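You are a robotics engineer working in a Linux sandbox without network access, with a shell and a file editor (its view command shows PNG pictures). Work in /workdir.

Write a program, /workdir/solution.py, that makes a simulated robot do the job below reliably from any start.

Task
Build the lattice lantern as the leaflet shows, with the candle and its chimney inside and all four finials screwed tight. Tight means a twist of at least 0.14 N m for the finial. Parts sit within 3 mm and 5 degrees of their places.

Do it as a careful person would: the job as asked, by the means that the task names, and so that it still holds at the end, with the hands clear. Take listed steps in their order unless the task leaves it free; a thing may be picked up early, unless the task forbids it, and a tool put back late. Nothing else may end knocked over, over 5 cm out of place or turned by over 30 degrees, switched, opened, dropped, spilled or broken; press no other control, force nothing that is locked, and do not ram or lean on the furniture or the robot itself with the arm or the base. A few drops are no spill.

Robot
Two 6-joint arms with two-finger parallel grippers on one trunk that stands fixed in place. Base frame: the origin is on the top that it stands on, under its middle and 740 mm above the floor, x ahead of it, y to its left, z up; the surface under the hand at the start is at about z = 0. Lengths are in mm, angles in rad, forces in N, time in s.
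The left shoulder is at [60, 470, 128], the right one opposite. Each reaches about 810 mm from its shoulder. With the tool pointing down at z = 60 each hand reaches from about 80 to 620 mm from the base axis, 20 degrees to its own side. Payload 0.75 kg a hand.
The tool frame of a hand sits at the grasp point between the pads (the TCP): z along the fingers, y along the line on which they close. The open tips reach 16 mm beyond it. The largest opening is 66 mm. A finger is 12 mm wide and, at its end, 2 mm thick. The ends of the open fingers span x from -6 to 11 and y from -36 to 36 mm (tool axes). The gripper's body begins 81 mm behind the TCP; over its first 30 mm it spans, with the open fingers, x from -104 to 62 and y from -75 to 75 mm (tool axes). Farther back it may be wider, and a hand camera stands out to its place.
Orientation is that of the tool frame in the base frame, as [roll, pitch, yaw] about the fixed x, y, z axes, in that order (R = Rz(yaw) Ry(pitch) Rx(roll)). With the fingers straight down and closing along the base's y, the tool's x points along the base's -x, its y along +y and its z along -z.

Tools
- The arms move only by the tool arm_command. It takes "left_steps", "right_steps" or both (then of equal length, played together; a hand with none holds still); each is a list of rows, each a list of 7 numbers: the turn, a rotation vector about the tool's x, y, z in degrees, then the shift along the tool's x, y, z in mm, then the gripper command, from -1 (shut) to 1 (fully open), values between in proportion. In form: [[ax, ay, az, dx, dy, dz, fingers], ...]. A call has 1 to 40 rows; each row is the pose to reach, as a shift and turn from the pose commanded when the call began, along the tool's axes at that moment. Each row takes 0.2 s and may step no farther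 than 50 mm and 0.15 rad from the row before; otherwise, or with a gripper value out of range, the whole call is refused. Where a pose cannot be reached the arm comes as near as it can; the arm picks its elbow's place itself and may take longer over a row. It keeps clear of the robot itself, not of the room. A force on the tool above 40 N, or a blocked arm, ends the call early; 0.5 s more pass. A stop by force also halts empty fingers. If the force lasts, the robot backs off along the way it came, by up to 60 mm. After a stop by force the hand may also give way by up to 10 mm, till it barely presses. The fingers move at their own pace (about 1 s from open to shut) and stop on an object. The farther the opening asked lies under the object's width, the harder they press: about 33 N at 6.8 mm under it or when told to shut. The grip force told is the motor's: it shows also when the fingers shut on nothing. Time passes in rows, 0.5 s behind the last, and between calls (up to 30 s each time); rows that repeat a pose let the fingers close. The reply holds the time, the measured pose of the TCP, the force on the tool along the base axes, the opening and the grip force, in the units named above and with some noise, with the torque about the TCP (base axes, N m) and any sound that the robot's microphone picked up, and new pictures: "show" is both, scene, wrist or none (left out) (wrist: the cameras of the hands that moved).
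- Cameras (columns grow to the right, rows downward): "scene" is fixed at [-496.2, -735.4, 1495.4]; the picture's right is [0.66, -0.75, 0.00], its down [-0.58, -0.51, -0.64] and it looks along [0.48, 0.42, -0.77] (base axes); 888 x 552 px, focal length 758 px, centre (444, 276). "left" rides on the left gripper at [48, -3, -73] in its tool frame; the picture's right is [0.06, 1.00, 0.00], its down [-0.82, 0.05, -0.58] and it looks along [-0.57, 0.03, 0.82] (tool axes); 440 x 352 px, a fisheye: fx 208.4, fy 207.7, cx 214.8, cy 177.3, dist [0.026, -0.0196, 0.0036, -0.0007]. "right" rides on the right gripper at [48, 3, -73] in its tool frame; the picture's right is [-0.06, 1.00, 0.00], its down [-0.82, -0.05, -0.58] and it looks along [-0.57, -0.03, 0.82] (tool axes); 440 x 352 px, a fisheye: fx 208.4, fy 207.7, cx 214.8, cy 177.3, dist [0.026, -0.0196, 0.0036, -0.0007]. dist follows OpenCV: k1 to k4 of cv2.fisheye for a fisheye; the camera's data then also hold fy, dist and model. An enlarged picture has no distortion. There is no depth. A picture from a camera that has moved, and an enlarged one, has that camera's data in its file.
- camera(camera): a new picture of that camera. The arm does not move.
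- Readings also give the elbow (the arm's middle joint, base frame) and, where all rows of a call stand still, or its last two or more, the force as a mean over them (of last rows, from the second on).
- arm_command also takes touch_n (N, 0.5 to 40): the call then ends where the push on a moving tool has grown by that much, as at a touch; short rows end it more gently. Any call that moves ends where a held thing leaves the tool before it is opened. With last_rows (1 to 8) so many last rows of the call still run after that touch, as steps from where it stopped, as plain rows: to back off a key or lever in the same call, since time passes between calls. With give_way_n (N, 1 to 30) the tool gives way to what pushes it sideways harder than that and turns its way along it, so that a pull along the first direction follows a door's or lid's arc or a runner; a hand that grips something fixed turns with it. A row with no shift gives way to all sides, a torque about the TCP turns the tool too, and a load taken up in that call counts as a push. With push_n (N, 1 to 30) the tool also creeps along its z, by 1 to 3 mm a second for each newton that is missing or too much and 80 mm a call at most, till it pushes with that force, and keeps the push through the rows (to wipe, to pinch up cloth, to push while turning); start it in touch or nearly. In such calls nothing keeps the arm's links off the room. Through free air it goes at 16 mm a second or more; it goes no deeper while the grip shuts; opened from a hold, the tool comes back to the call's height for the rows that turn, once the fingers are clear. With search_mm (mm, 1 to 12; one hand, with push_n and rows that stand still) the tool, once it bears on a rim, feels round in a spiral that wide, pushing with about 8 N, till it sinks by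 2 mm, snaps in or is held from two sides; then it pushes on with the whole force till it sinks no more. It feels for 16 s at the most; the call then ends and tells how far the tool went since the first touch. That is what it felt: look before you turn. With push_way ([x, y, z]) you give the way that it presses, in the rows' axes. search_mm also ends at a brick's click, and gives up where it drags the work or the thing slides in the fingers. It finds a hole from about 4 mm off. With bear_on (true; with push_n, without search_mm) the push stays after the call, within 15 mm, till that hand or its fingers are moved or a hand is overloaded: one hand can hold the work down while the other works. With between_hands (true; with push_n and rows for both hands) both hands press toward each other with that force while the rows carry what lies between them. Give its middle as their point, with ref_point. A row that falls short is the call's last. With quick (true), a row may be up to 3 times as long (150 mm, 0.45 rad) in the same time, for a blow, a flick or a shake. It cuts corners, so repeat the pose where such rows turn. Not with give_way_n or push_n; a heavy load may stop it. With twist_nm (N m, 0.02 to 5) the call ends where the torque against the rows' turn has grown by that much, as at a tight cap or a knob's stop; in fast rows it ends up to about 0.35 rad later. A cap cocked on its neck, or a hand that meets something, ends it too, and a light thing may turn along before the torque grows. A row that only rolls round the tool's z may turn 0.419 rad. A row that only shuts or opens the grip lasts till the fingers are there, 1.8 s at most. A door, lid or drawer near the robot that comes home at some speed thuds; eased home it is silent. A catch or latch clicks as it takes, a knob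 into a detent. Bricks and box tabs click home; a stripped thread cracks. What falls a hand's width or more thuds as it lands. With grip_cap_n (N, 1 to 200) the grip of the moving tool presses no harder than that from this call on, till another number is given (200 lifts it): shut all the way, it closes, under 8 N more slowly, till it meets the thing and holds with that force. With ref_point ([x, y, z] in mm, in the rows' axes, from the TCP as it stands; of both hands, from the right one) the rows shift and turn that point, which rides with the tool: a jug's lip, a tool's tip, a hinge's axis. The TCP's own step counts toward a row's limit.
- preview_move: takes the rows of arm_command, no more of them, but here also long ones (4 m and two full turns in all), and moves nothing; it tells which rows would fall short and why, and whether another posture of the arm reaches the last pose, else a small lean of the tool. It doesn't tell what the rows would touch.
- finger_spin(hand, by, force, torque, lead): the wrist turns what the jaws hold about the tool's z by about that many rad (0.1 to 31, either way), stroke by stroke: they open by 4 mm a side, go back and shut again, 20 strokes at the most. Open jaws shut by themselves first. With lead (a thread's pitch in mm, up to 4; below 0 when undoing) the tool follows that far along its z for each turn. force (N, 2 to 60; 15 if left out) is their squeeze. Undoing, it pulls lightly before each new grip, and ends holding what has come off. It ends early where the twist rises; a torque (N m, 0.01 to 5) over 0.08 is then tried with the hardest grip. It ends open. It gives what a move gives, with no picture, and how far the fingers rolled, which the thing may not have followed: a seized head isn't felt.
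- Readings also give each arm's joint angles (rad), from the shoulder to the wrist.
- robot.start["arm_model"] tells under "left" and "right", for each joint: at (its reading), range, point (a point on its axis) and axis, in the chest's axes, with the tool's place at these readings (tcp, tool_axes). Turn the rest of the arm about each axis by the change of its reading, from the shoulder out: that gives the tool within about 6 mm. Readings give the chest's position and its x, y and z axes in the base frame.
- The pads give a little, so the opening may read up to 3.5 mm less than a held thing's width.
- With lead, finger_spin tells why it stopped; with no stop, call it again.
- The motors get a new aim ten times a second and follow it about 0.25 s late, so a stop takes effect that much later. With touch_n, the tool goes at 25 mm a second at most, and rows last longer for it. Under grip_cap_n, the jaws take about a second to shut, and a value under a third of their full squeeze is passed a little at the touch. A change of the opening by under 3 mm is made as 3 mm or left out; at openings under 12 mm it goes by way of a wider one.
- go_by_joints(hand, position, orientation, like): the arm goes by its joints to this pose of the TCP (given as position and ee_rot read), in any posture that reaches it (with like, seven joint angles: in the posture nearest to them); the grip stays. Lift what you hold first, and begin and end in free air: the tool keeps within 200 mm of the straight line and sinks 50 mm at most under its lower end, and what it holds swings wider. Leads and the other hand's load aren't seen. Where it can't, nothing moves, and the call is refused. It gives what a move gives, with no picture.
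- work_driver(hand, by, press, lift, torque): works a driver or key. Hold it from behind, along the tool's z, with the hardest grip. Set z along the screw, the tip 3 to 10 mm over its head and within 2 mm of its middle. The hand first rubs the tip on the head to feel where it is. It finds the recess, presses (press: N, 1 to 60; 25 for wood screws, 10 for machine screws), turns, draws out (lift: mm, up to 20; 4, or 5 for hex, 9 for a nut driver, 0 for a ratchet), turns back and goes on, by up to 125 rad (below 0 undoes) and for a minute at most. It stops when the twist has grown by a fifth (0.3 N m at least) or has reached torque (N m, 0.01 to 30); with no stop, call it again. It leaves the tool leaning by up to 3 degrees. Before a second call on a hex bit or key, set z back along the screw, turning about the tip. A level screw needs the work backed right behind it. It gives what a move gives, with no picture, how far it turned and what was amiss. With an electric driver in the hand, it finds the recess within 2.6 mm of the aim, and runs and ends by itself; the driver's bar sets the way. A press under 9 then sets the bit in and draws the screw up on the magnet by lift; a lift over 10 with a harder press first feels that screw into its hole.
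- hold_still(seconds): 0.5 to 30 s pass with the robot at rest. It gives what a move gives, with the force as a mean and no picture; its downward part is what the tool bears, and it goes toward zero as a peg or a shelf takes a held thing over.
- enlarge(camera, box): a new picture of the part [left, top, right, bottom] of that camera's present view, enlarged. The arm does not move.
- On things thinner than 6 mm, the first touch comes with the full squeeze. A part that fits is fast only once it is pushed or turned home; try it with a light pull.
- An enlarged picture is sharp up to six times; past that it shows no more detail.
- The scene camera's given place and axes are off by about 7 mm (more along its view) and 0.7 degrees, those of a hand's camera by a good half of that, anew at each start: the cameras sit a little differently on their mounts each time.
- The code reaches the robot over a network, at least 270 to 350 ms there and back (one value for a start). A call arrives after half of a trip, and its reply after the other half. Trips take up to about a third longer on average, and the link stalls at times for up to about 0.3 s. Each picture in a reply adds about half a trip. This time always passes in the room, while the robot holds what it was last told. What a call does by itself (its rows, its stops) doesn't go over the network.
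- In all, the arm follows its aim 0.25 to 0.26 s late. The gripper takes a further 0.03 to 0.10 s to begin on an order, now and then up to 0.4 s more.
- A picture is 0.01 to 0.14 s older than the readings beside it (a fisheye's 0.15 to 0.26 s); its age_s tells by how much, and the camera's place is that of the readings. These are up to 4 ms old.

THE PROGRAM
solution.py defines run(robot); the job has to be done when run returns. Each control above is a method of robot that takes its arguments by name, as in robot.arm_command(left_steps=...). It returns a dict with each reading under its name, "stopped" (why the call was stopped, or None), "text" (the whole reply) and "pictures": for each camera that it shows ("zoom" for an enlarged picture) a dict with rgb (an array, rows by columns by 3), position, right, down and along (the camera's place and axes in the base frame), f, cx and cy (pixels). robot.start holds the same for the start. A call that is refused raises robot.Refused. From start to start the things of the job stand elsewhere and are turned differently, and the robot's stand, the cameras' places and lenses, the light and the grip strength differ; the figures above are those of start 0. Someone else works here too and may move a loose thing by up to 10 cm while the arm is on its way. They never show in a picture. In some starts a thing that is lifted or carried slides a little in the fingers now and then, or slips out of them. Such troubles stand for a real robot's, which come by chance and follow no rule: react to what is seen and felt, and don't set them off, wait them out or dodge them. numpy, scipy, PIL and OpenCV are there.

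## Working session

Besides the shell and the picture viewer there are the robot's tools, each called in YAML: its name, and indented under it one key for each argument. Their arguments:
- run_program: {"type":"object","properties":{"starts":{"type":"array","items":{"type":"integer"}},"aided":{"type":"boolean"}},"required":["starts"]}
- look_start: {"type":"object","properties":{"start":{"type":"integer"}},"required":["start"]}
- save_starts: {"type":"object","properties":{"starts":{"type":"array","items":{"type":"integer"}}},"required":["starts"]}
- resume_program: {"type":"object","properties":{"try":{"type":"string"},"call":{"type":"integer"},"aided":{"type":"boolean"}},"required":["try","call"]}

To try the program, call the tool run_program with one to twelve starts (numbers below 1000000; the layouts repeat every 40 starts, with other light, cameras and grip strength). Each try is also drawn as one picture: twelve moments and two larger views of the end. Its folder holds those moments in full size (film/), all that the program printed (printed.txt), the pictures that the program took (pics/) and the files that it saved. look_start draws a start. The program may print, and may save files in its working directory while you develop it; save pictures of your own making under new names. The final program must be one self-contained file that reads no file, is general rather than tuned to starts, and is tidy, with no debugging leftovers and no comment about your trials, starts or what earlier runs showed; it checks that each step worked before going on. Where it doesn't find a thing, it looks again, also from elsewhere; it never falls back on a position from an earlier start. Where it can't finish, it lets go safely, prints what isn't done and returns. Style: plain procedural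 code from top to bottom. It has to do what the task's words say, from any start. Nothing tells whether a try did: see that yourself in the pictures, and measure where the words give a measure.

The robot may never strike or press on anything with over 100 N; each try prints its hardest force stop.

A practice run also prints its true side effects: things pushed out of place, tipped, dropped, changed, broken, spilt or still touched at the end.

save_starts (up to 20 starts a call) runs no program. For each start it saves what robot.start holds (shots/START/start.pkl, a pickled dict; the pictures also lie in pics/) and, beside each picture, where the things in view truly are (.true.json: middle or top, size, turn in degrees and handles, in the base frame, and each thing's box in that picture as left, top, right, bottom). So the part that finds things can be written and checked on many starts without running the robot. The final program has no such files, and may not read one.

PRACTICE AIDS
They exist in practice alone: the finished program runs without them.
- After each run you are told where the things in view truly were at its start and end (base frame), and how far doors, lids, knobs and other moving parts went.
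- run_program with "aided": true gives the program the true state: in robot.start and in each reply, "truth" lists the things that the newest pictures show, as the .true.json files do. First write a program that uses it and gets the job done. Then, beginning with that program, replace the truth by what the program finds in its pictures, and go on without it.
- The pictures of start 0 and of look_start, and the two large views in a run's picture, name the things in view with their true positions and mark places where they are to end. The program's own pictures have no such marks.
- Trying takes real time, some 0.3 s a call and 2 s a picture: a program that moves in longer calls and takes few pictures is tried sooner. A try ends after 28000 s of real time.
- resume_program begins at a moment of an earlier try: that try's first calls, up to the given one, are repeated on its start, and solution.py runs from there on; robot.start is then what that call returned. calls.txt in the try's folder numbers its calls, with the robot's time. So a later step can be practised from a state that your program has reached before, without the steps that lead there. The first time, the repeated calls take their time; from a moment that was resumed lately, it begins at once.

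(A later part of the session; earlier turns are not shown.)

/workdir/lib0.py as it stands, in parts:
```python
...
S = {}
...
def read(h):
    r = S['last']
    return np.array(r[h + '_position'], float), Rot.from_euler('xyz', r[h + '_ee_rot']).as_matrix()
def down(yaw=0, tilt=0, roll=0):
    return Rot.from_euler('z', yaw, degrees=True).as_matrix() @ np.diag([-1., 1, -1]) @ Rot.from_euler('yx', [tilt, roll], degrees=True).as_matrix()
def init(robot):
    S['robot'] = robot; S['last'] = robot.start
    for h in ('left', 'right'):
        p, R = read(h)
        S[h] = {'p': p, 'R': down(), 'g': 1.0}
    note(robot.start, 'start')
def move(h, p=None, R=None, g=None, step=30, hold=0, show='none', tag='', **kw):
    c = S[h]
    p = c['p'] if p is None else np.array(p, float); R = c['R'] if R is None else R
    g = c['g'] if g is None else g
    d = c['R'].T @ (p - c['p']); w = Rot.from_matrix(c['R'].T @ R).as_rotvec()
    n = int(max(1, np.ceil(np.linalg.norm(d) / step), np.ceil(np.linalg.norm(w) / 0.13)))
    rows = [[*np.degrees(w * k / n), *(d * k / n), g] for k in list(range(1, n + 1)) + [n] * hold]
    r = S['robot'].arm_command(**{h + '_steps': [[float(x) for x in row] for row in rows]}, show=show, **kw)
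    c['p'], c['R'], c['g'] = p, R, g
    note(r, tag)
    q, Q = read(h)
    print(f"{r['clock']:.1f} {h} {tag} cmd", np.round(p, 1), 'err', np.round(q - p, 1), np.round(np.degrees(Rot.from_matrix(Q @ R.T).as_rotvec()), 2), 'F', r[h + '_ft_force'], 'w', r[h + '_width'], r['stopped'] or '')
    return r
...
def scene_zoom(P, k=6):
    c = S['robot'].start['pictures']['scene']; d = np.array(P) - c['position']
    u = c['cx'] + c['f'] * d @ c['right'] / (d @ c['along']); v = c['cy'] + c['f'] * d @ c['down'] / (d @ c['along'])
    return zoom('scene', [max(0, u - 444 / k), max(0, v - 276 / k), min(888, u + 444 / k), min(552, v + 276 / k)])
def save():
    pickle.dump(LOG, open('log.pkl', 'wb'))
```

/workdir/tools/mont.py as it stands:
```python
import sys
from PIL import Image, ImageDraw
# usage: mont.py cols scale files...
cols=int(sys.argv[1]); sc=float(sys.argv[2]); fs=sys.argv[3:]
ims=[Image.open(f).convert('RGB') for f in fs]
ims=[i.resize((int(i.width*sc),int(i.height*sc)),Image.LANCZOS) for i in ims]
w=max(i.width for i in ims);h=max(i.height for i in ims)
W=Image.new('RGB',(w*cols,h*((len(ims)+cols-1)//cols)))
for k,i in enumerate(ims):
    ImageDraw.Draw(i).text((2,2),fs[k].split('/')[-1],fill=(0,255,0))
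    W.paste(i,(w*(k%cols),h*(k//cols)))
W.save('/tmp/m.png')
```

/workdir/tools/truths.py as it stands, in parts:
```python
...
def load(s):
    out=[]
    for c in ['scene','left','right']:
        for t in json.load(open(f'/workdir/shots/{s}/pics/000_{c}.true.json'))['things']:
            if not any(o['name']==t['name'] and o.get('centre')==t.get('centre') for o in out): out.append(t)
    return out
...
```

```bash
cd /workdir; cut -c1-330 runs/004_start1/printed.txt; ls runs/004_start1/ runs/004_start1/pics | grep -v json | tr '\n' ' '
```

```text
3.2 left  cmd [330.   0. 260.] err [ 9.9 46.7 -6.1] [ 0.89  0.11 -0.09] F [-6.9, 10.8, -4.5] w 65.9 
clock: 3.2
left_position: [339.9, 46.7, 253.9]
left_ee_rot: [3.126, -0.002, 3.14]
left_ft_force: [-6.9, 10.8, -4.5]
left_wrist_torque: [-0.35, -0.14, -0.09]
left_width: 65.9
left_grasp_force: 0.1
left_joint angles: [0.99, 0.768, 0.0, 0.274, -0.007, 2.115, 0.983]
left_elbow: [197.9, 260.0, 302.1]
left hand out of reach, approached as far as the arm can: row 12 (row 12: the arm is stretched; short by 19.0 mm and 0.0 rad)
right_position: [395.8, -470.1, 227.1]
right_ee_rot: [3.141, -0.009, -3.137]
right_ft_force: [-2.3, 0.4, -1.3]
right_wrist_torque: [-0.05, -0.34, -0.02]
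right_width: 65.9
right_grasp_force: 0.0
right_joint angles: [0.0, -0.072, 0.0, 1.66, 0.0, 1.564, -0.005]
right_elbow: [97.9, -470.0, 431.9]
left joints allow a turn about the tool's z of: [4.014, -1.92]
chest position: [0.0, -0.1, 127.9]
chest axes: [[1.0, 0.0, 0.0], [0.0, 1.0, 0.0], [0.0, 0.0, 1.0]]
2.515141487121582
{'position': array([292.7,  43.7, 328.9]), 'right': array([-0.0582,  0.9983,  0.0103]), 'down': array([0.8152, 0.0416, 0.5778]), 'along': array([ 0.5763,  0.042 , -0.8161]), 'f': 102.6, 'cx': 219.8, 'cy': 219.8, 'age_s': 0.183, 'rgb': (440, 440, 3)} 0.7588868141174316
{'position': array([292.7,  43.7, 328.9]), 'right': array([-0.0582,  0.9983,  0.0102]), 'down': array([0.8152, 0.0417, 0.5778]), 'along': array([ 0.5763,  0.0419, -0.8161]), 'f': 296.2, 'cx': 206.4, 'cy': 365.0, 'age_s': 0.171, 'rgb': (440, 440, 3)} 0.7242000102996826
{'position': array([292.7,  43.7, 328.9]), 'right': array([-0.0582,  0.9983,  0.0102]), 'down': array([0.8152, 0.0417, 0.5778]), 'along': array([ 0.5763,  0.0419, -0.8161]), 'f': 729.4, 'cx': 198.0, 'cy': 508.2, 'age_s': 0.183, 'rgb': (440, 440, 3)} 0.6248576641082764
{'position': array([292.7,  43.7, 328.9]), 'right': array([-0.0582,  0.9983,  0.0101]), 'down': array([0.8152, 0.0417, 0.5778]), 'along': array([ 0.5763,  0.0419, -0.8161]), 'f': 1214.3, 'cx': 209.3, 'cy': 388.5, 'age_s': 0.178, 'rgb': (440, 440, 3)} 0.6087770462036133
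{'position': array([292.7,  43.7, 328.9]), 'right': array([-0.0582,  0.9983,  0.0101]), 'down': array([0.8152, 0.0417, 0.5778]), 'along': array([ 0.5763,  0.0419, -0.8161]), 'f': 267.7, 'cx': 574.0, 'cy': 574.0, 'age_s': 0.177, 'rgb': (440, 440, 3)} 0.6709342002868652
7.8 left  cmd [331.   0. 260.] err [ 8.9 44.6 -4.8] [ 0.43 -0.23 -0.09] F [-4.8, 6.0, -2.5] w 65.9 
8.9 left  cmd [332.   0. 260.] err [ 8.3 44.7 -4.7] [ 0.43 -0.23 -0.09] F [-3.1, 1.6, 0.3] w 65.9 
10.0 left  cmd [333.   0. 260.] err [ 7.9 45.5 -5.1] [ 0.43 -0.23 -0.09] F [-4.9, 6.5, -2.4] w 65.9 
11.0 left  cmd [334.   0. 260.] err [ 8.  46.  -5.2] [ 0.44 -0.29  0.02] F [0.5, -1.2, 3.3] w 65.9 
12.1 left  cmd [333.   0. 260.] err [ 7.9 45.4 -5. ] [ 0.43 -0.23 -0.09] F [-2.5, 2.9, 1.0] w 65.9 
13.1 left  cmd [332.   0. 260.] err [ 9.1 45.  -9.7] [ 1.07  0.17 -0.09] F [0.1, -1.0, 0.8] w 65.9 
14.2 left  cmd [331.   0. 260.] err [ 10.2  44.4 -11.9] [ 1.29  0.4  -0.1 ] F [0.8, -1.9, 0.7] w 65.9 
15.2 left  cmd [330.   0. 260.] err [ 11.7  44.  -15.7] [ 1.7   0.63 -0.1 ] F [1.5, -1.5, 0.0] w 65.9 
16.3 left  cmd [329.   0. 260.] err [ 12.9  43.8 -18. ] [ 1.92  0.8  -0.05] F [1.0, -1.8, -2.9] w 65.9 
17.3 left  cmd [328.   0. 260.] err [ 13.9  43.8 -18. ] [ 1.92  0.8  -0.05] F [2.3, -1.3, -2.4] w 65.9 
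18.3 left  cmd [327.   0. 260.] err [ 13.8  42.7 -20.4] [1.98 0.69 0.01] F [6.9, -9.7, 1.2] w 65.9 
19.4 left  cmd [326.   0. 260.] err [ 13.3  42.5 -24.4] [ 2.61  1.2  -0.  ] F [12.7, -17.7, 4.9] w 65.9 
20.7 left  cmd [326.   1. 260.] err [ 11.7  41.4 -24.5] [ 2.61  1.2  -0.  ] F [13.0, -20.7, 6.7] w 65.9 
21.9 left  cmd [326.   2. 260.] err [ 11.5  40.7 -24.5] [ 2.61  1.2  -0.  ] F [14.3, -22.8, 8.4] w 65.9 
22.9 left  cmd [326.   3. 260.] err [ 10.5  41.1 -23.5] [ 2.61  1.09 -0.12] F [15.2, -24.9, 9.4] w 65.9 
24.0 left  cmd [326.   4. 260.] err [ 10.5  40.1 -24.1] [ 2.61  1.09 -0.12] F [16.0, -25.2, 10.1] w 65.9 
25.0 left  cmd [326.   3. 260.] err [ 10.6  41.  -24.2] [ 2.61  1.09 -0.12] F [16.3, -25.2, 10.4] w 65.9 
26.1 left  cmd [326.   2. 260.] err [ 10.1  43.  -15.9] [ 1.81  0.63 -0.1 ] F [-7.3, 10.0, -9.8] w 65.9 
27.2 left  cmd [326.   1. 260.] err [ 9.9 45.4 -4.2] [ 0.72 -0.11  0.03] F [-11.4, 17.0, -8.5] w 65.9 
28.3 left  cmd [326.   0. 260.] err [10.  46.3 -4.1] [ 0.61 -0.11  0.03] F [-10.4, 17.3, -9.9] w 65.9 
29.3 left  cmd [326.   0. 261.] err [ 9.8 46.1 -5. ] [ 0.61 -0.11  0.03] F [-5.8, 9.8, -4.9] w 65.9 
30.4 left  cmd [326.   0. 262.] err [11.1 46.2 -4.6] [ 0.61 -0.23  0.04] F [-6.3, 11.3, -5.9] w 65.9 
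31.4 left  cmd [326.   0. 263.] err [10.8 45.2 -5. ] [ 0.38 -0.29 -0.02] F [-5.3, 9.7, -5.1] w 65.9 
32.5 left  cmd [326.   0. 264.] err [10.  43.6 -6.6] [ 0.38 -0.23 -0.09] F [-2.6, 3.2, -1.4] w 65.9 
33.7 left  cmd [326.   0. 263.] err [11.3 44.6 -5.7] [ 0.38 -0.29 -0.02] F [-2.5, 5.6, -2.2] w 65.9 
34.7 left  cmd [326.   0. 262.] err [11.  45.1 -8.7] [ 1.12  0.17 -0.04] F [4.2, -3.7, 3.8] w 65.9 
35.8 left  cmd [326.   0. 261.] err [ 11.7  42.8 -19.4] [2.21 0.8  0.01] F [9.9, -13.7, 5.5] w 65.9 
37.0 left  cmd [326.   0. 260.] err [ 11.2  41.3 -24.2] [ 2.61  1.09 -0.12] F [10.0, -15.5, 4.8] w 65.9 
38.0 left  cmd [326.   0. 260.] err [ 11.2  41.  -24.4] [ 2.61  1.09 -0.12] F [12.8, -20.2, 7.5] w 65.9 
39.1 left  cmd [326.   0. 260.] err [ 11.2  41.  -24.4] [ 2.61  1.09 -0.12] F [12.9, -20.3, 6.9] w 65.9 
44.1 left  cmd [326.   0. 260.] err [ 11.2  41.  -24.4] [ 2.61  1.09 -0.12] F [12.8, -20.4, 7.2] w 65.9 
2.4926257133483887
46.0 left  cmd [326.   0. 260.] err [ 11.2  41.4 -25. ] [ 2.33  1.03 -0.11] F [15.0, -23.2, 8.5] w 0.0 
49.0 left  cmd [326.   0. 260.] err [10.3 44.7 -7.8] [ 0.89  0.17 -0.09] F [-9.8, 13.6, -8.0] w 33.0 
51.6 left  cmd [326.   0. 260.] err [10.3 44.8 -8.6] [1.18 0.2  0.17] F [5.0, -7.8, 5.8] w 65.9 
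55.9 left  cmd [326.   0. 260.] err [ 10.6  44.  -14.7] [1.7  0.61 0.35] F [-5.5, 9.5, -8.9] w 65.9 
{'stopped': None, 'text': 'left hand would fall short: row 3 (row 3: the arm is stretched; short by 561.0 mm and 1.292 rad; no clear posture reaches the last pose from here)', 'left hand would fall short': 'row 3 (row 3: the arm is stretched; short by 561.0 mm and 1.292 rad; no clear posture reaches the last pose from here)', 't
runs/004_start1/: calls.txt film film.png log.pkl pics printed.txt solution.py  runs/004_start1/pics: 000_left.png 000_right.png 000_scene.png 001_left.png 002_zoom.png 003_zoom.png 004_zoom.png 005_zoom.png 007_zoom.png 008_zoom.png 047_left.png 048_zoom.png 049_zoom.png 050_left.png 051_left.png 053_zoom.png 054_left.png 055_zoom.png 
```

```bash
cd /workdir; P=runs/004_start1/pics; python3 tools/mont.py 4 1 $P/001_left.png $P/002_zoom.png $P/003_zoom.png $P/004_zoom.png $P/005_zoom.png $P/007_zoom.png $P/047_left.png $P/048_zoom.png $P/050_left.png $P/051_left.png $P/054_left.png; cp /tmp/m.png /tmp/m1.png;  python3 tools/mont.py 2 0.9 $P/008_zoom.png $P/049_zoom.png $P/053_zoom.png $P/055_zoom.png
```

```text
(no output)
```

View /tmp/m1.png

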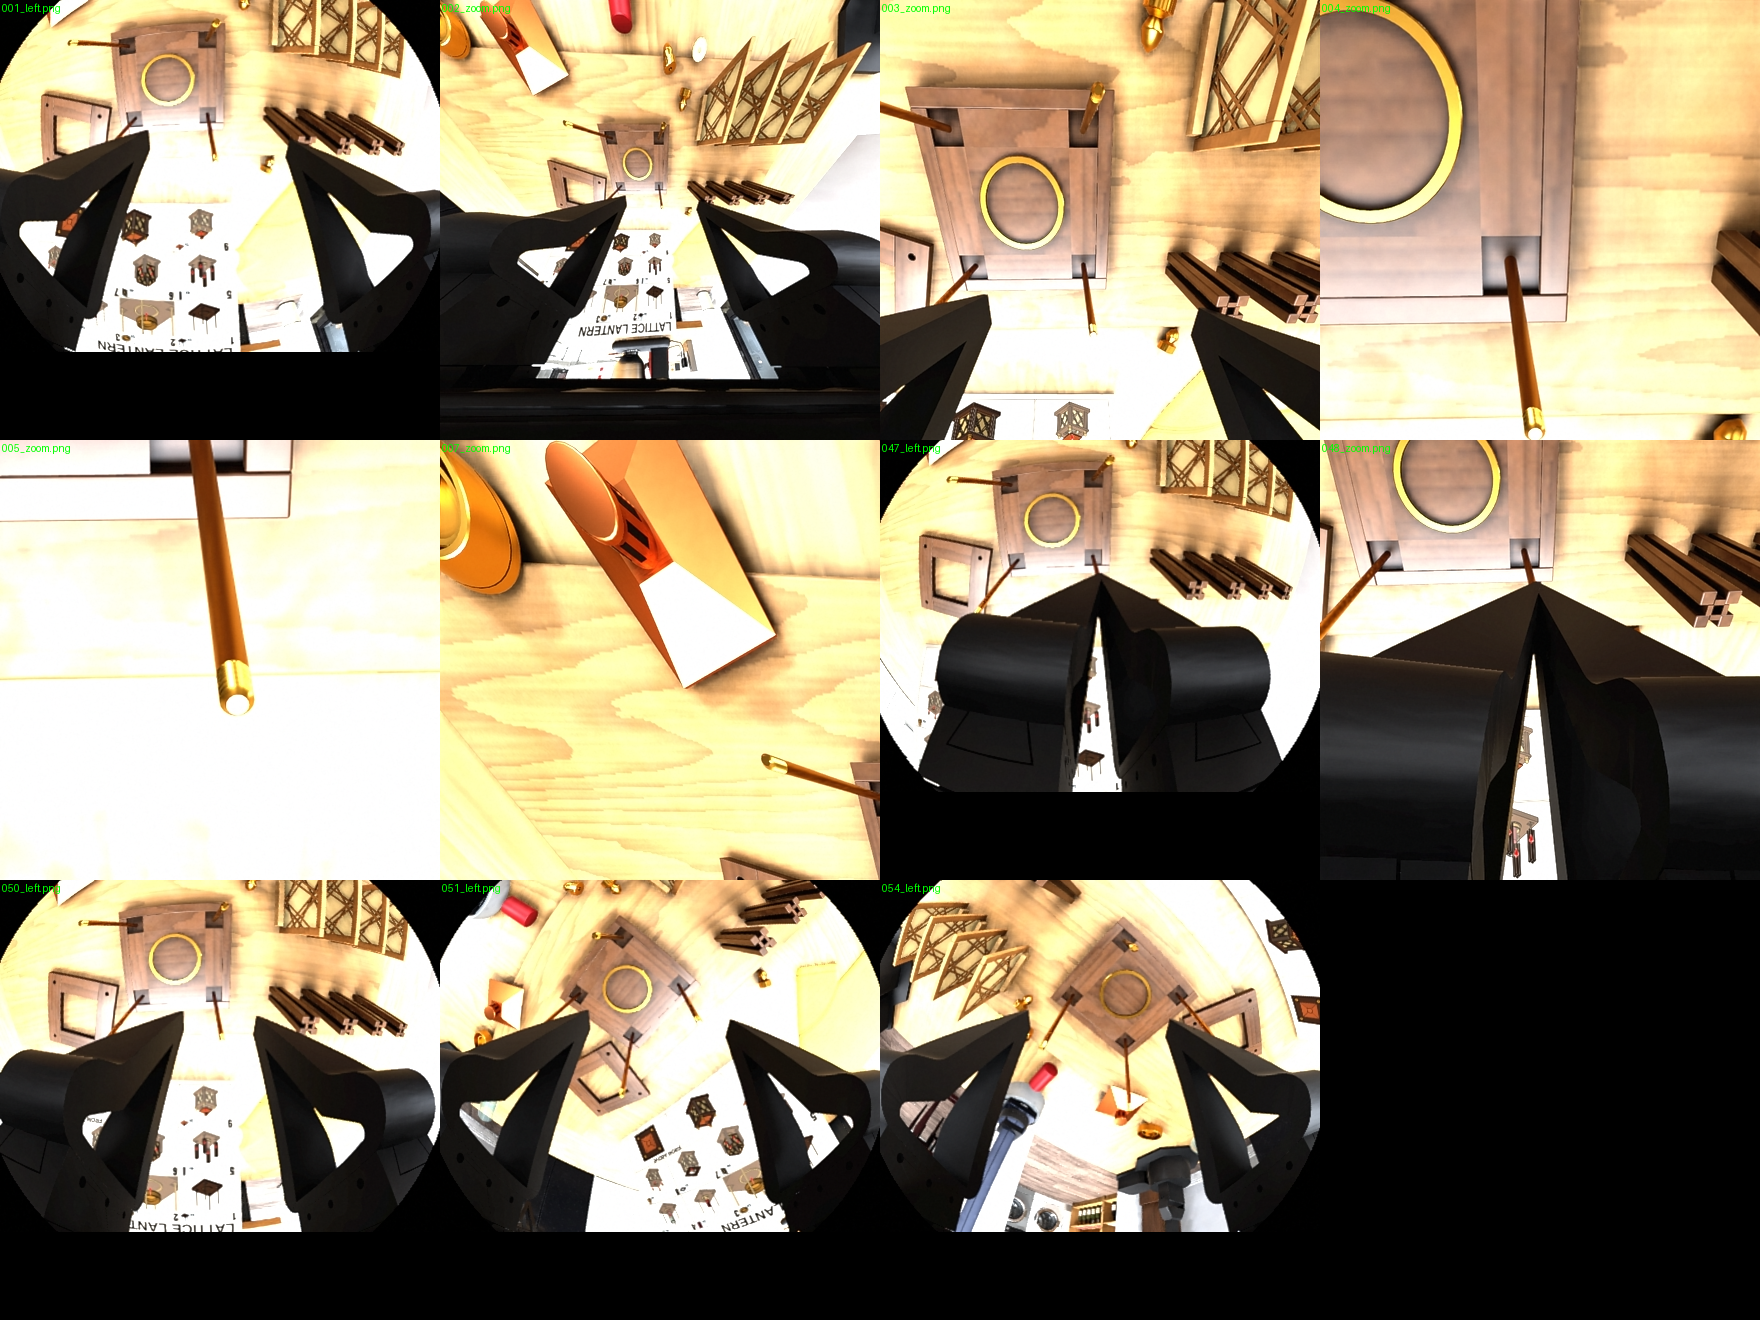

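View /tmp/m.png

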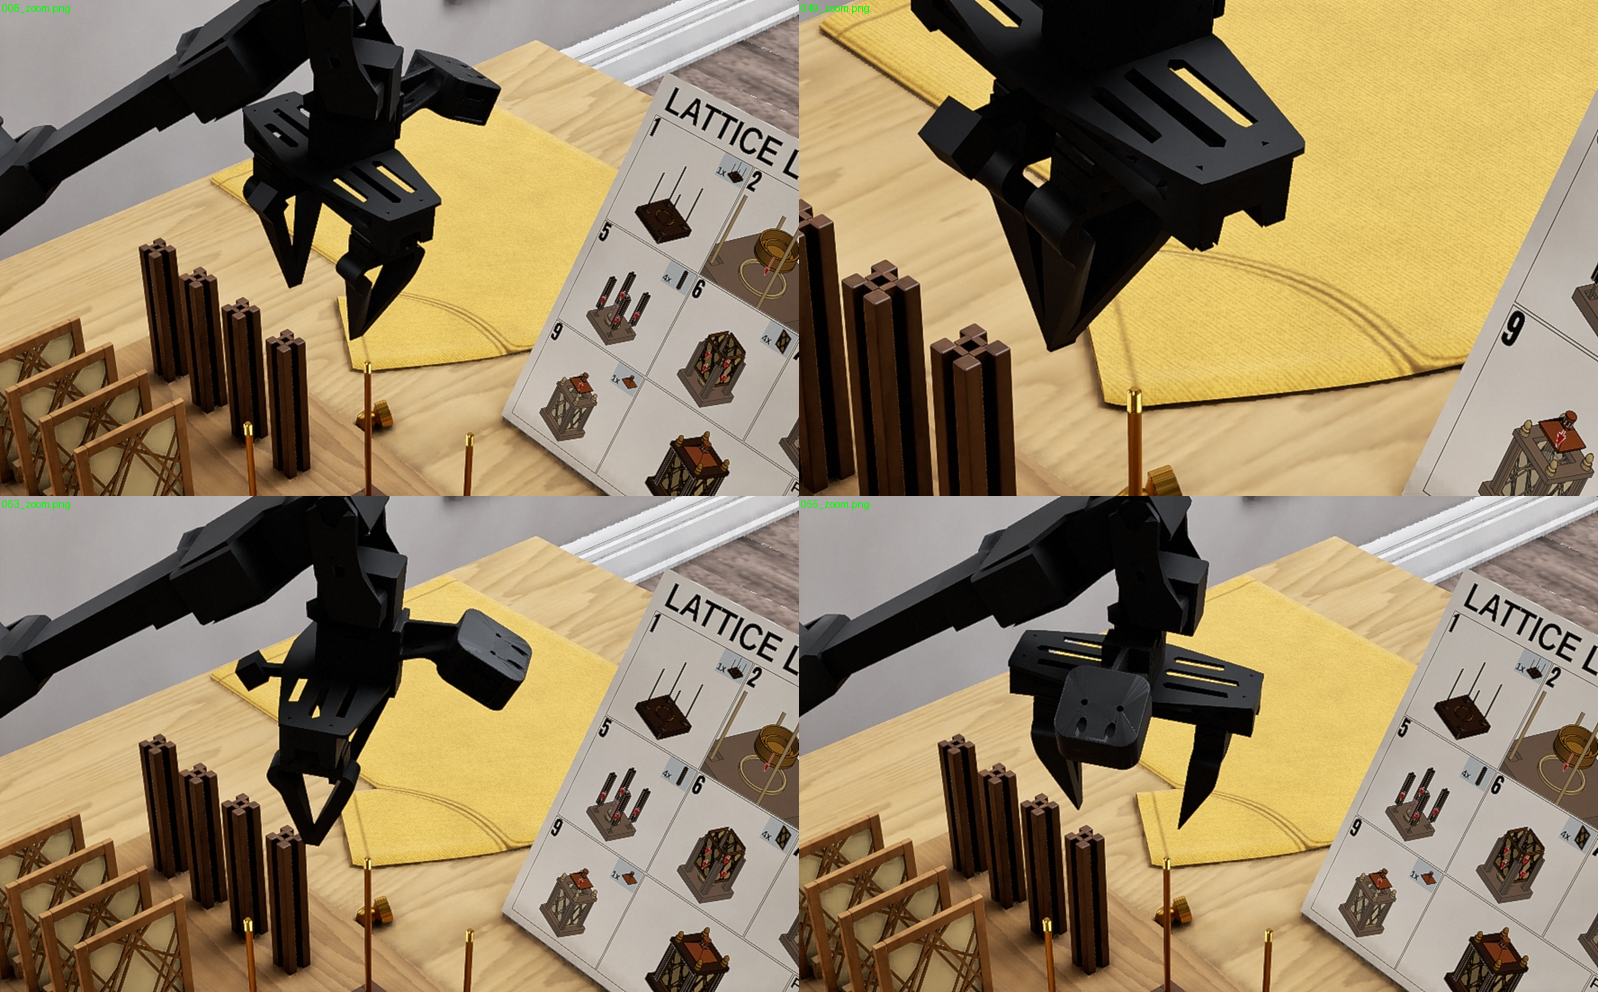

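```bash
cd /workdir; cat > tools/cam.py <<'E'
import json, numpy as np, cv2
from PIL import Image
from scipy.spatial.transform import Rotation as Rot
def loadpic(path):
    path=path.replace('.png','')
    c=json.load(open(path+'.json'))
    for k in ('position','right','down','along','dist'):
        if k in c: c[k]=np.array(c[k],float)
    c['rgb']=np.array(Image.open(path+'.png').convert('RGB'))
    return c
def axes(c): return np.array([c['right'],c['down'],c['along']]).T
def proj(c,P,x=np.zeros(6)):
    R=Rot.from_rotvec(x[:3]).as_matrix()@axes(c)
    q=(np.array(P,float)-c['position']-x[3:6])@R
    return np.stack([c['cx']+c['f']*q[...,0]/q[...,2],c['cy']+c['f']*q[...,1]/q[...,2]],-1)
E
python3 - <<'E'
import sys; sys.path.insert(0,'tools')
from cam import *
from scipy.optimize import least_squares
P='runs/003_start1/pics/'
c7=loadpic(P+'007_zoom'); c8=loadpic(P+'008_zoom'); c11=loadpic(P+'011_zoom')
def res(x):
    bx,by,s,zt,zp,hw,zb=x[6:13]
    r=[]
    for Pt,uv in [((380,325,137),(468,41)),((380,270,137),(527,85)),((380,215,137),(590,130)),((380,160,137),(655,177)),((194.5,157.5,130),(353,341)),((285.5,157.5,130),(507,265)),((194.5,292.5,130),(205,210)),((285.5,292.5,130),(354,144)),((369,149,12),(662,379))]:
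        r+=list(proj(c8,Pt,x)-uv)
    for (a,b),uv,uv2,uv3 in [((-1,1),(281,135),(297,356),(236,347)),((1,1),(449,50),(451,268),(446,226)),((1,-1),(594,151),(583,372),(645,370)),((-1,-1),(423,247),(427,469),(423,513))]:
        r+=list(proj(c7,(bx+a*s,by+b*s,zt),x)-uv)
        r+=list(proj(c7,(bx+a*s,by+b*s,zp),x)-uv2)
        r+=list(proj(c7,(bx+a*hw,by+b*hw,zb),x)-uv3)
    r+=list(proj(c7,(bx-hw,by-hw,12),x)-(423,537))
    r+=list(x[:3]/0.012)+list(x[3:6]/7)
    return r
o=least_squares(res,np.r_[np.zeros(6),300,0,52,180,24,75,30])
print(np.round(o.x,3),np.round(o.fun,1))
E
```

```text
[-1.10000e-02 -9.00000e-03 -1.40000e-02 -1.13620e+01 -5.98700e+00
  5.11900e+00  3.24620e+02  1.07790e+01  5.22980e+01  1.72689e+02
  2.65600e+01  7.47250e+01  2.99770e+01] [-0.9  0.5 -0.3 -0.7 -0.7 -0.8 -0.  -0.8 -0.3  0.3  1.8 -1.1 -0.9  1.2
  2.4 -0.9 -1.3  2.4 -0.2  0.8 -0.5  0.7 -0.8  2.  -0.4 -1.  -1.9  0.1
  7.3 -1.1  0.2 -0.4 -1.5 -0.9 -1.7 -0.5  1.4  0.5  0.2  0.  -1.1 -0.4
 -0.7  0.  -0.9 -0.7 -1.2 -1.6 -0.9  0.7]
```

```bash
cd /workdir; cat >> lib0.py <<'E'
def rx(a): c,s=np.cos(a),np.sin(a); return np.array([[1,0,0],[0,c,-s],[0,s,c]])
def ry(a): c,s=np.cos(a),np.sin(a); return np.array([[c,0,s],[0,1,0],[-s,0,c]])
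def rz(a): c,s=np.cos(a),np.sin(a); return np.array([[c,-s,0],[s,c,0],[0,0,1]])
SH={'left':np.array([60,470,128.]),'right':np.array([60,-470,128.])}
R0=np.array([[0,0,1],[0,1,0],[-1,0,0.]])
UP,FORE,HAND,OFF=305.9,300.,199.8,0.196
def canon(h,q):
    s=-1 if h=='left' else 1
    return np.array([s*q[0],q[1],q[3],s*q[4],q[5],s*q[6]])
def fk(h,t):
    A=rz(t[0]); e=SH[h]+A@ry(t[1]+OFF)@[0,0,UP]
    B=A@ry(t[1]+t[2]-np.pi/2); w=e+B@[FORE,0,0]
    C=B@rx(t[3])@ry(t[4])@rx(t[5])
    return w+C@[HAND,0,0], C@R0
def ik(h,p,R):
    w=np.array(p)-R[:,2]*HAND-SH[h]; az=np.arctan2(w[1],w[0]); r=np.hypot(w[0],w[1]); d=np.linalg.norm(w)
    c=(d*d-UP*UP-FORE*FORE)/(2*UP*FORE)
    if c>1: return None
    b=np.arccos(c); q1=np.arctan2(r,w[2])-np.arctan2(FORE*np.sin(b),UP+FORE*c)-OFF; q3=b+OFF
    M=(rz(az)@ry(q1+q3-np.pi/2)).T@R@R0.T
    return np.array([az,q1,q3,np.arctan2(M[1,0],-M[2,0]),np.arccos(np.clip(M[0,0],-1,1)),np.arctan2(M[0,1],M[0,2])])
def fish_px(c,P):
    d=np.array(P,float)-c['position']; q=np.array([d@c['right'],d@c['down'],d@c['along']])
    r=np.hypot(q[0],q[1]); t=np.arctan2(r,q[2]); k=c['dist']; td=t*(1+k[0]*t**2+k[1]*t**4+k[2]*t**6+k[3]*t**8)
    return np.array([c['cx']+c['f']*td*q[0]/r,c['cy']+c['fy']*td*q[1]/r])
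E
python3 - <<'E'
import pickle
exec(open('lib0.py').read())
L=pickle.load(open('runs/004_start1/log.pkl','rb'))
for r in L[:2]+L[-3:]:
  if 'left_position' in r:
    for h in ('left','right'):
        t=canon(h,r[h+'_joint angles']); p,R=fk(h,t)
        print(np.round(p-r[h+'_position'],2),np.round(Rot.from_matrix(R@Rot.from_euler('xyz',r[h+'_ee_rot']).as_matrix().T).as_rotvec(),4),np.round(ik(h,p,R)-t,4), r['chest position'])
E
cat lib0.py > solution.py; cat >> solution.py <<'E'
def run(robot):
    init(robot)
    r=move('left',[330,100,250],down(-55,35),show='wrist')
    r=move('left',[330,0,250],down(-55,35),show='wrist')
    for d in [(0,0,0)]*3+[(1,0,0)]*5+[(-1,0,0)]*6+[(0,1,0)]*5+[(0,-1,0)]*6+[(0,0,1)]*5+[(0,0,-1)]*6+[(0,0,10),(0,0,0),(0,0,0),(0,0,-10),(0,0,0),(0,0,0),(10,0,0),(0,0,0),(0,0,0),(-10,0,0),(0,0,0),(0,0,0)]:
        move('left',S['left']['p']+d,tag=str(d))
    move('left',hold=20)
    move('right',[200,-200,200],down(65,30),g=-1)
    move('right',[215,-20,200],down(10,30),g=-1)
    move('right',[215,-20,42],down(10,30),g=-1,show='wrist')
    scene_zoom([300,0,30],4)
    r=move('right',[275,-20,42],down(10,30),g=-1,touch_n=20,show='wrist'); print(r['text'])
    scene_zoom([300,0,30],4)
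    save()
E
```

```text
[-0.26  0.71 -0.03] [-0.0012  0.0009 -0.0015] [ 0. -0.  0.  0.  0. -0.] [0.0, -0.1, 127.9]
[-0.09  0.1  -0.4 ] [-0.0005  0.0014  0.0004] [ 0. -0.  0.  0.  0. -0.] [0.0, -0.1, 127.9]
[-0.59 -0.1   0.11] [ 0.0006  0.0015 -0.0018] [-0. -0.  0. -0. -0.  0.] [0.0, -0.1, 127.9]
[-0.09  0.1  -0.5 ] [-0.0005  0.0014  0.0004] [ 0. -0.  0.  0.  0. -0.] [0.0, -0.1, 127.9]
[-0.05  0.11 -0.32] [ 0.001  -0.0003 -0.0014] [ 0.  0.  0.  0. -0.  0.] [0.0, -0.1, 127.9]
[-0.49  0.1  -0.49] [-0.0005  0.0034  0.0004] [ 0. -0.  0.  0.  0.  0.] [0.0, -0.1, 127.9]
```

run_program:
  starts: [1]
  aided: true

```text
start 1: the program ran to its end; ended at 73 s after 57 calls; force stops 1, the hardest at 59 N; side effects: ln base is still touched; picture: runs/005_start1/film.png
truly, at the start (base frame, mm): grooved post middle [380.0, 325.0, 75.0], turned -90.0 degrees; lattice panel middle [240.0, 295.0, 71.0], turned 0.0 degrees; grooved post middle [380.0, 270.0, 75.0], turned -90.0 degrees; lattice panel middle [240.0, 250.0, 71.0], turned 0.0 degrees; grooved post middle [380.0, 215.0, 75.0], turned -90.0 degrees; lattice panel middle [240.0, 205.0, 71.0], turned 0.0 degrees; grooved post middle [380.0, 160.0, 75.0], turned -90.0 degrees; lattice panel middle [240.0, 160.0, 71.0], turned 0.0 degrees; candle cup middle [140.0, -270.0, 17.0], turned 108.0 degrees; pillar candle middle [101.0, 5.0, 16.0], turned -90.0 degrees; chimney middle [199.0, -455.0, 26.0], turned 177.0 degrees; top frame middle [401.0, -168.0, 18.0], turned -19.0 degrees; copper hood middle [159.0, -149.0, 38.0], turned -71.0 degrees; finial middle [148.0, 133.0, 13.0], turned 169.0 degrees; finial middle [473.0, 170.0, 9.0], turned 60.0 degrees; finial middle [161.0, 79.0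, 21.0], turned 133.0 degrees
truly, at the end (base frame, mm): grooved post middle [380.0, 325.0, 75.0], turned -90.0 degrees; lattice panel middle [240.0, 295.0, 71.0], turned 0.0 degrees; grooved post middle [380.0, 270.0, 75.0], turned -90.0 degrees; lattice panel middle [240.0, 250.0, 71.0], turned 0.0 degrees; grooved post middle [380.0, 215.0, 75.0], turned -90.0 degrees; lattice panel middle [240.0, 205.0, 71.0], turned 0.0 degrees; grooved post middle [380.0, 160.0, 75.0], turned -90.0 degrees; lattice panel middle [240.0, 160.0, 71.0], turned 0.0 degrees; candle cup middle [140.0, -270.0, 17.0], turned 108.0 degrees; pillar candle middle [101.0, 5.0, 16.0], turned -90.0 degrees; chimney middle [199.0, -455.0, 26.0], turned 177.0 degrees; top frame middle [401.0, -168.0, 18.0], turned -19.0 degrees; copper hood middle [159.0, -149.0, 38.0], turned -71.0 degrees; finial middle [148.0, 133.0, 13.0], turned 169.0 degrees; finial middle [473.0, 170.0, 9.0], turned 60.0 degrees; finial middle [161.0, 79.0, 21.0], turned 133.0 degrees
249.] err [ 29.1 185.3 -18.8] [ -5.22 -11.31  18.57] F [10.1, -10.4, 7.7] w 65.9 
47.4 left (0, 0, 0) cmd [329.  -1. 249.] err [ 29.1 185.3 -18.9] [ -5.22 -11.31  18.57] F [5.4, -5.2, 4.6] w 65.9 
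48.5 left (0, 0, 0) cmd [329.  -1. 249.] err [ 29.1 185.3 -18.9] [ -5.22 -11.31  18.57] F [6.2, -6.7, 4.1] w 65.9 
49.6 left (10, 0, 0) cmd [339.  -1. 249.] err [ 26.1 187.8 -13.2] [ -6.4  -12.18  18.63] F [-19.0, 17.4, -14.0] w 65.9 
50.7 left (0, 0, 0) cmd [339.  -1. 249.] err [ 26.4 187.6 -13. ] [ -6.4  -12.18  18.63] F [-18.6, 17.3, -13.8] w 65.9 
51.8 left (0, 0, 0) cmd [339.  -1. 249.] err [ 26.4 187.6 -13. ] [ -6.4  -12.18  18.63] F [-19.5, 17.4, -14.2] w 65.9 
52.9 left (-10, 0, 0) cmd [329.  -1. 249.] err [ 30.9 186.5 -23.5] [ -4.77 -11.09  18.7 ] F [15.5, -13.8, 7.3] w 65.9 
53.9 left (0, 0, 0) cmd [329.  -1. 249.] err [ 30.6 186.  -24.4] [ -4.77 -11.09  18.7 ] F [14.9, -12.9, 7.2] w 65.9 
54.9 left (0, 0, 0) cmd [329.  -1. 249.] err [ 30.6 186.  -24.4] [ -4.77 -11.09  18.7 ] F [14.7, -13.5, 7.3] w 65.9 
60.0 left  cmd [329.  -1. 249.] err [ 30.6 186.  -24.4] [ -4.77 -11.09  18.7 ] F [14.5, -12.9, 7.1] w 65.9 
63.2 right  cmd [ 200. -200.  200.] err [-0.7 -3.2 -1.1] [-0.61 -0.57 -0.17] F [-5.0, -11.0, -5.7] w 0.0 
65.8 right  cmd [215. -20. 200.] err [-1.4 -2.5 -2. ] [-0.92 -0.37  0.56] F [-11.2, -21.3, -8.6] w 0.0 
68.1 right  cmd [215. -20.  42.] err [-4.1  3.5 62.3] [ 1.57 -1.86 -1.19] F [-8.5, -14.6, -4.5] w 0.0 stopped in row 6 (right hand): the force on the tool passed its limit at 59 N (the readings are from after the stop); the commanded pose is now the measured one
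72.1 right  cmd [275. -20.  42.] err [-8.3  3.7 70.1] [ 2.02 -1.78 -1.21] F [-15.8, -20.5, -0.5] w 0.0 
clock: 72.1
left_position: [359.5, 184.9, 224.5]
left_ee_rot: [3.055, -0.415, 2.552]
left_ft_force: [4.6, -2.6, 2.4]
left_wrist_torque: [0.18, 0.26, 0.0]
left_width: 65.9
left_grasp_force: 0.1
left_joint angles: [0.766, 0.513, 0.0, 0.901, -0.017, 2.152, 0.15]
left_elbow: [202.9, 331.9, 360.0]
right_position: [266.7, -16.3, 112.1]
right_ee_rot: [3.108, -0.487, -2.972]
right_ft_force: [-15.8, -20.5, -0.5]
right_wrist_torque: [0.28, -0.49, -0.29]
right_width: 0.0
right_grasp_force: 0.0
right_joint angles: [0.997, 0.773, 0.0, 0.841, 0.389, 1.829, 0.878]
right_elbow: [197.0, -257.9, 301.2]
right joints allow a turn about the tool's z of: [2.094, -3.84]
chest position: [0.0, -0.1, 127.9]
chest axes: [[1.0, 0.0, 0.0], [0.0, 1.0, 0.0], [0.0, 0.0, 1.0]]
stops so far: 1, the hardest at 59 N
```

```bash
cd /workdir; cut -c1-200 runs/005_start1/printed.txt | sed 's/  */ /g'; ls runs/005_start1/pics | grep -v json | tr '\n' ' '
```

```text
2.0 left cmd [330. 100. 250.] err [29. 87.3 -8. ] [ -6.47 -12.33 19.03] F [-19.9, 19.6, -17.6] w 65.9 
3.2 left cmd [330. 0. 250.] err [ 31.1 184.2 -9. ] [ -6.94 -12.45 18.75] F [-20.3, 20.3, -20.4] w 65.9 
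4.4 left (0, 0, 0) cmd [330. 0. 250.] err [ 31.2 184.1 -9. ] [ -6.94 -12.45 18.75] F [-21.9, 20.8, -20.5] w 65.9 
5.5 left (0, 0, 0) cmd [330. 0. 250.] err [ 31.2 184.1 -9. ] [ -6.94 -12.45 18.75] F [-20.9, 21.2, -20.4] w 65.9 
6.6 left (0, 0, 0) cmd [330. 0. 250.] err [ 31.2 184.1 -9. ] [ -6.94 -12.45 18.75] F [-20.6, 20.9, -19.7] w 65.9 
7.7 left (1, 0, 0) cmd [331. 0. 250.] err [ 30.7 183.8 -8.9] [ -6.98 -12.57 18.78] F [-20.5, 20.9, -19.9] w 65.9 
8.8 left (1, 0, 0) cmd [332. 0. 250.] err [ 30.1 183.6 -9.1] [ -6.98 -12.57 18.78] F [-21.8, 20.3, -20.4] w 65.9 
9.9 left (1, 0, 0) cmd [333. 0. 250.] err [ 29.1 183.6 -9.1] [ -6.98 -12.57 18.78] F [-21.8, 18.9, -20.3] w 65.9 
10.9 left (1, 0, 0) cmd [334. 0. 250.] err [ 28.3 183.7 -9. ] [ -7.02 -12.53 18.69] F [-19.4, 16.9, -18.0] w 65.9 
12.0 left (1, 0, 0) cmd [335. 0. 250.] err [ 28.7 184.6 -9.2] [ -7.14 -12.58 18.72] F [-15.9, 14.6, -15.2] w 65.9 
13.1 left (-1, 0, 0) cmd [334. 0. 250.] err [ 29.8 184.7 -9.2] [ -7.14 -12.58 18.72] F [-16.4, 16.2, -16.8] w 65.9 
14.2 left (-1, 0, 0) cmd [333. 0. 250.] err [ 30.8 184.6 -9.1] [ -7.14 -12.58 18.72] F [-3.0, 2.6, -6.2] w 65.9 
15.2 left (-1, 0, 0) cmd [332. 0. 250.] err [ 31.8 184.6 -9.1] [ -7.1 -12.62 18.75] F [-4.7, 5.9, -8.5] w 65.9 
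16.3 left (-1, 0, 0) cmd [331. 0. 250.] err [ 32.4 184.2 -9.1] [ -7.1 -12.62 18.75] F [-5.4, 5.7, -8.1] w 65.9 
17.3 left (-1, 0, 0) cmd [330. 0. 250.] err [ 32.2 183.4 -9.9] [ -6.87 -12.52 18.69] F [2.8, -0.8, -1.7] w 65.9 
18.3 left (-1, 0, 0) cmd [329. 0. 250.] err [ 32.4 183.1 -11.1] [ -6.67 -12.31 18.69] F [1.3, 0.5, -5.0] w 65.9 
19.4 left (0, 1, 0) cmd [329. 1. 250.] err [ 31.8 182.5 -12.4] [ -6.39 -12.18 18.74] F [5.3, -4.9, -1.1] w 65.9 
20.4 left (0, 1, 0) cmd [329. 2. 250.] err [ 30.9 182.5 -15.3] [ -5.84 -11.75 18.67] F [9.4, -7.7, 1.2] w 65.9 
21.5 left (0, 1, 0) cmd [329. 3. 250.] err [ 30.8 181.7 -15.6] [ -5.76 -11.67 18.67] F [8.5, -8.4, 1.0] w 65.9 
22.6 left (0, 1, 0) cmd [329. 4. 250.] err [ 30.3 180.9 -16. ] [ -5.61 -11.65 18.61] F [10.3, -10.9, 2.4] w 65.9 
23.6 left (0, 1, 0) cmd [329. 5. 250.] err [ 28.9 181.4 -19.6] [ -4.82 -11.05 18.62] F [14.6, -13.7, 3.5] w 65.9 
24.7 left (0, -1, 0) cmd [329. 4. 250.] err [ 28.8 182.5 -19.8] [ -4.82 -11.05 18.62] F [-0.4, 0.6, -6.9] w 65.9 
25.8 left (0, -1, 0) cmd [329. 3. 250.] err [ 29.2 182.9 -18.7] [ -5.09 -11.19 18.68] F [-7.2, 8.1, -12.6] w 65.9 
26.8 left (0, -1, 0) cmd [329. 2. 250.] err [ 29.2 183.9 -18.7] [ -5.09 -11.19 18.68] F [-7.8, 7.1, -12.8] w 65.9 
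27.9 left (0, -1, 0) cmd [329. 1. 250.] err [ 30. 184.3 -17.1] [ -5.41 -11.44 18.6 ] F [-9.4, 10.5, -13.8] w 65.9 
29.0 left (0, -1, 0) cmd [329. 0. 250.] err [ 30.6 184.5 -15. ] [ -5.88 -11.79 18.67] F [-13.2, 13.7, -16.4] w 65.9 
30.0 left (0, -1, 0) cmd [329. -1. 250.] err [ 30.9 184.9 -13.5] [ -6.23 -12.02 18.74] F [-15.1, 16.1, -16.7] w 65.9 
31.2 left (0, 0, 1) cmd [329. -1. 251.] err [ 30.9 184.8 -14.4] [ -6.23 -12.02 18.74] F [-13.4, 13.8, -16.5] w 65.9 
32.3 left (0, 0, 1) cmd [329. -1. 252.] err [ 30.9 184.8 -15.4] [ -6.23 -12.02 18.74] F [-13.0, 13.7, -15.4] w 65.9 
33.3 left (0, 0, 1) cmd [329. -1. 253.] err [ 31.2 184.2 -15.4] [ -6.38 -12.19 18.8 ] F [-15.6, 16.4, -19.1] w 65.9 
34.4 left (0, 0, 1) cmd [329. -1. 254.] err [ 31.5 183.9 -15.7] [ -6.51 -12.3 18.69] F [-15.8, 16.3, -19.5] w 65.9 
35.6 left (0, 0, 1) cmd [329. -1. 255.] err [ 31. 183.2 -16.4] [ -6.51 -12.3 18.69] F [3.5, -3.0, -4.2] w 65.9 
36.7 left (0, 0, -1) cmd [329. -1. 254.] err [ 30.9 183.2 -16. ] [ -6.46 -12.27 18.74] F [8.0, -7.1, 0.0] w 65.9 
37.8 left (0, 0, -1) cmd [329. -1. 253.] err [ 30.9 183.2 -15.1] [ -6.39 -12.18 18.74] F [4.8, -3.7, -1.7] w 65.9 
38.8 left (0, 0, -1) cmd [329. -1. 252.] err [ 30.8 183.3 -14.1] [ -6.39 -12.18 18.74] F [-8.2, 9.1, -12.3] w 65.9 
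39.9 left (0, 0, -1) cmd [329. -1. 251.] err [ 30.8 183.3 -13.1] [ -6.39 -12.18 18.74] F [-5.1, 6.0, -9.8] w 65.9 
41.0 left (0, 0, -1) cmd [329. -1. 250.] err [ 30.8 183.3 -12.1] [ -6.39 -12.18 18.74] F [-5.4, 5.4, -9.6] w 65.9 
42.1 left (0, 0, -1) cmd [329. -1. 249.] err [ 30.8 183.3 -11.2] [ -6.39 -12.18 18.74] F [-11.8, 12.5, -13.1] w 65.9 
43.1 left (0, 0, 10) cmd [329. -1. 259.] err [ 30.8 183.3 -21.1] [ -6.39 -12.18 18.74] F [-5.6, 5.4, -9.9] w 65.9 
44.1 left (0, 0, 0) cmd [329. -1. 259.] err [ 30.8 183.3 -21.1] [ -6.39 -12.18 18.74] F [-7.0, 5.5, -9.5] w 65.9 
45.2 left (0, 0, 0) cmd [329. -1. 259.] err [ 30.8 183.3 -21.1] [ -6.39 -12.18 18.74] F [-5.5, 5.0, -8.8] w 65.9 
46.3 left (0, 0, -10) cmd [329. -1. 249.] err [ 29.1 185.3 -18.8] [ -5.22 -11.31 18.57] F [10.1, -10.4, 7.7] w 65.9 
47.4 left (0, 0, 0) cmd [329. -1. 249.] err [ 29.1 185.3 -18.9] [ -5.22 -11.31 18.57] F [5.4, -5.2, 4.6] w 65.9 
48.5 left (0, 0, 0) cmd [329. -1. 249.] err [ 29.1 185.3 -18.9] [ -5.22 -11.31 18.57] F [6.2, -6.7, 4.1] w 65.9 
49.6 left (10, 0, 0) cmd [339. -1. 249.] err [ 26.1 187.8 -13.2] [ -6.4 -12.18 18.63] F [-19.0, 17.4, -14.0] w 65.9 
50.7 left (0, 0, 0) cmd [339. -1. 249.] err [ 26.4 187.6 -13. ] [ -6.4 -12.18 18.63] F [-18.6, 17.3, -13.8] w 65.9 
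51.8 left (0, 0, 0) cmd [339. -1. 249.] err [ 26.4 187.6 -13. ] [ -6.4 -12.18 18.63] F [-19.5, 17.4, -14.2] w 65.9 
52.9 left (-10, 0, 0) cmd [329. -1. 249.] err [ 30.9 186.5 -23.5] [ -4.77 -11.09 18.7 ] F [15.5, -13.8, 7.3] w 65.9 
53.9 left (0, 0, 0) cmd [329. -1. 249.] err [ 30.6 186. -24.4] [ -4.77 -11.09 18.7 ] F [14.9, -12.9, 7.2] w 65.9 
54.9 left (0, 0, 0) cmd [329. -1. 249.] err [ 30.6 186. -24.4] [ -4.77 -11.09 18.7 ] F [14.7, -13.5, 7.3] w 65.9 
60.0 left cmd [329. -1. 249.] err [ 30.6 186. -24.4] [ -4.77 -11.09 18.7 ] F [14.5, -12.9, 7.1] w 65.9 
63.2 right cmd [ 200. -200. 200.] err [-0.7 -3.2 -1.1] [-0.61 -0.57 -0.17] F [-5.0, -11.0, -5.7] w 0.0 
65.8 right cmd [215. -20. 200.] err [-1.4 -2.5 -2. ] [-0.92 -0.37 0.56] F [-11.2, -21.3, -8.6] w 0.0 
68.1 right cmd [215. -20. 42.] err [-4.1 3.5 62.3] [ 1.57 -1.86 -1.19] F [-8.5, -14.6, -4.5] w 0.0 stopped in row 6 (right hand): the force on the tool passed its limit at 59 N (the readings are fr
72.1 right cmd [275. -20. 42.] err [-8.3 3.7 70.1] [ 2.02 -1.78 -1.21] F [-15.8, -20.5, -0.5] w 0.0 
clock: 72.1
left_position: [359.5, 184.9, 224.5]
left_ee_rot: [3.055, -0.415, 2.552]
left_ft_force: [4.6, -2.6, 2.4]
left_wrist_torque: [0.18, 0.26, 0.0]
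left_width: 65.9
left_grasp_force: 0.1
left_joint angles: [0.766, 0.513, 0.0, 0.901, -0.017, 2.152, 0.15]
left_elbow: [202.9, 331.9, 360.0]
right_position: [266.7, -16.3, 112.1]
right_ee_rot: [3.108, -0.487, -2.972]
right_ft_force: [-15.8, -20.5, -0.5]
right_wrist_torque: [0.28, -0.49, -0.29]
right_width: 0.0
right_grasp_force: 0.0
right_joint angles: [0.997, 0.773, 0.0, 0.841, 0.389, 1.829, 0.878]
right_elbow: [197.0, -257.9, 301.2]
right joints allow a turn about the tool's z of: [2.094, -3.84]
chest position: [0.0, -0.1, 127.9]
chest axes: [[1.0, 0.0, 0.0], [0.0, 1.0, 0.0], [0.0, 0.0, 1.0]]
stops so far: 1, the hardest at 59 N
000_left.png 000_right.png 000_scene.png 001_left.png 002_left.png 066_right.png 067_zoom.png 068_right.png 070_zoom.png 
```

```bash
cd /workdir; sed -i "s/Rot.from_euler('yx', \[tilt, roll\]/Rot.from_euler('yx', [-tilt, roll]/" lib0.py
python3 - <<'E'
s=open('/workdir/lib0.py').read()
a=s.index("    print(f\"{r['clock']"); b=s.index("    return r\ndef zoom")
s=s[:a]+"""    print(tag or np.round(p), *np.round(q - p, 1), '|', *np.round(np.degrees(Rot.from_matrix(Q @ R.T).as_rotvec()), 1), '|', *np.round(r[h + '_ft_force']).astype(int), r['stopped'] or '', [v for k,v in r.items() if 'reach' in k] or '')
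    if r['stopped']: c['p'], c['R'] = q, Q
"""+s[b:]
open('/workdir/lib0.py','w').write(s)
E
cat lib0.py > solution.py; cat >> solution.py <<'E'
def run(robot):
    init(robot)
    r=move('left',[330,100,250],down(-55,35),show='wrist')
    r=move('left',[330,0,250],down(-55,35),show='wrist')
    for d in [(0,0,0)]*3+[(1,0,0)]*5+[(-1,0,0)]*6+[(0,0,1)]*5+[(0,0,-1)]*6+[(0,0,10),(0,0,0),(0,0,0),(0,0,-10),(0,0,0),(0,0,0),(10,0,0),(0,0,0),(0,0,0),(-10,0,0),(0,0,0),(0,0,0)]:
        move('left',S['left']['p']+d,tag=str(d).replace(' ',''))
    move('left',hold=20)
    move('left',[300,200,250])
    move('right',[285,-200,200],down(80,55),g=-1)
    move('right',[285,-95,150])
    move('right',[285,-95,36],step=10,show='wrist')
    scene_zoom([300,0,30],4)
    r=move('right',[285,-55,36],touch_n=20,show='wrist')
    scene_zoom([300,0,30],4)
    save()
    print('\n'*2000)
E
```

```text
(no output)
```

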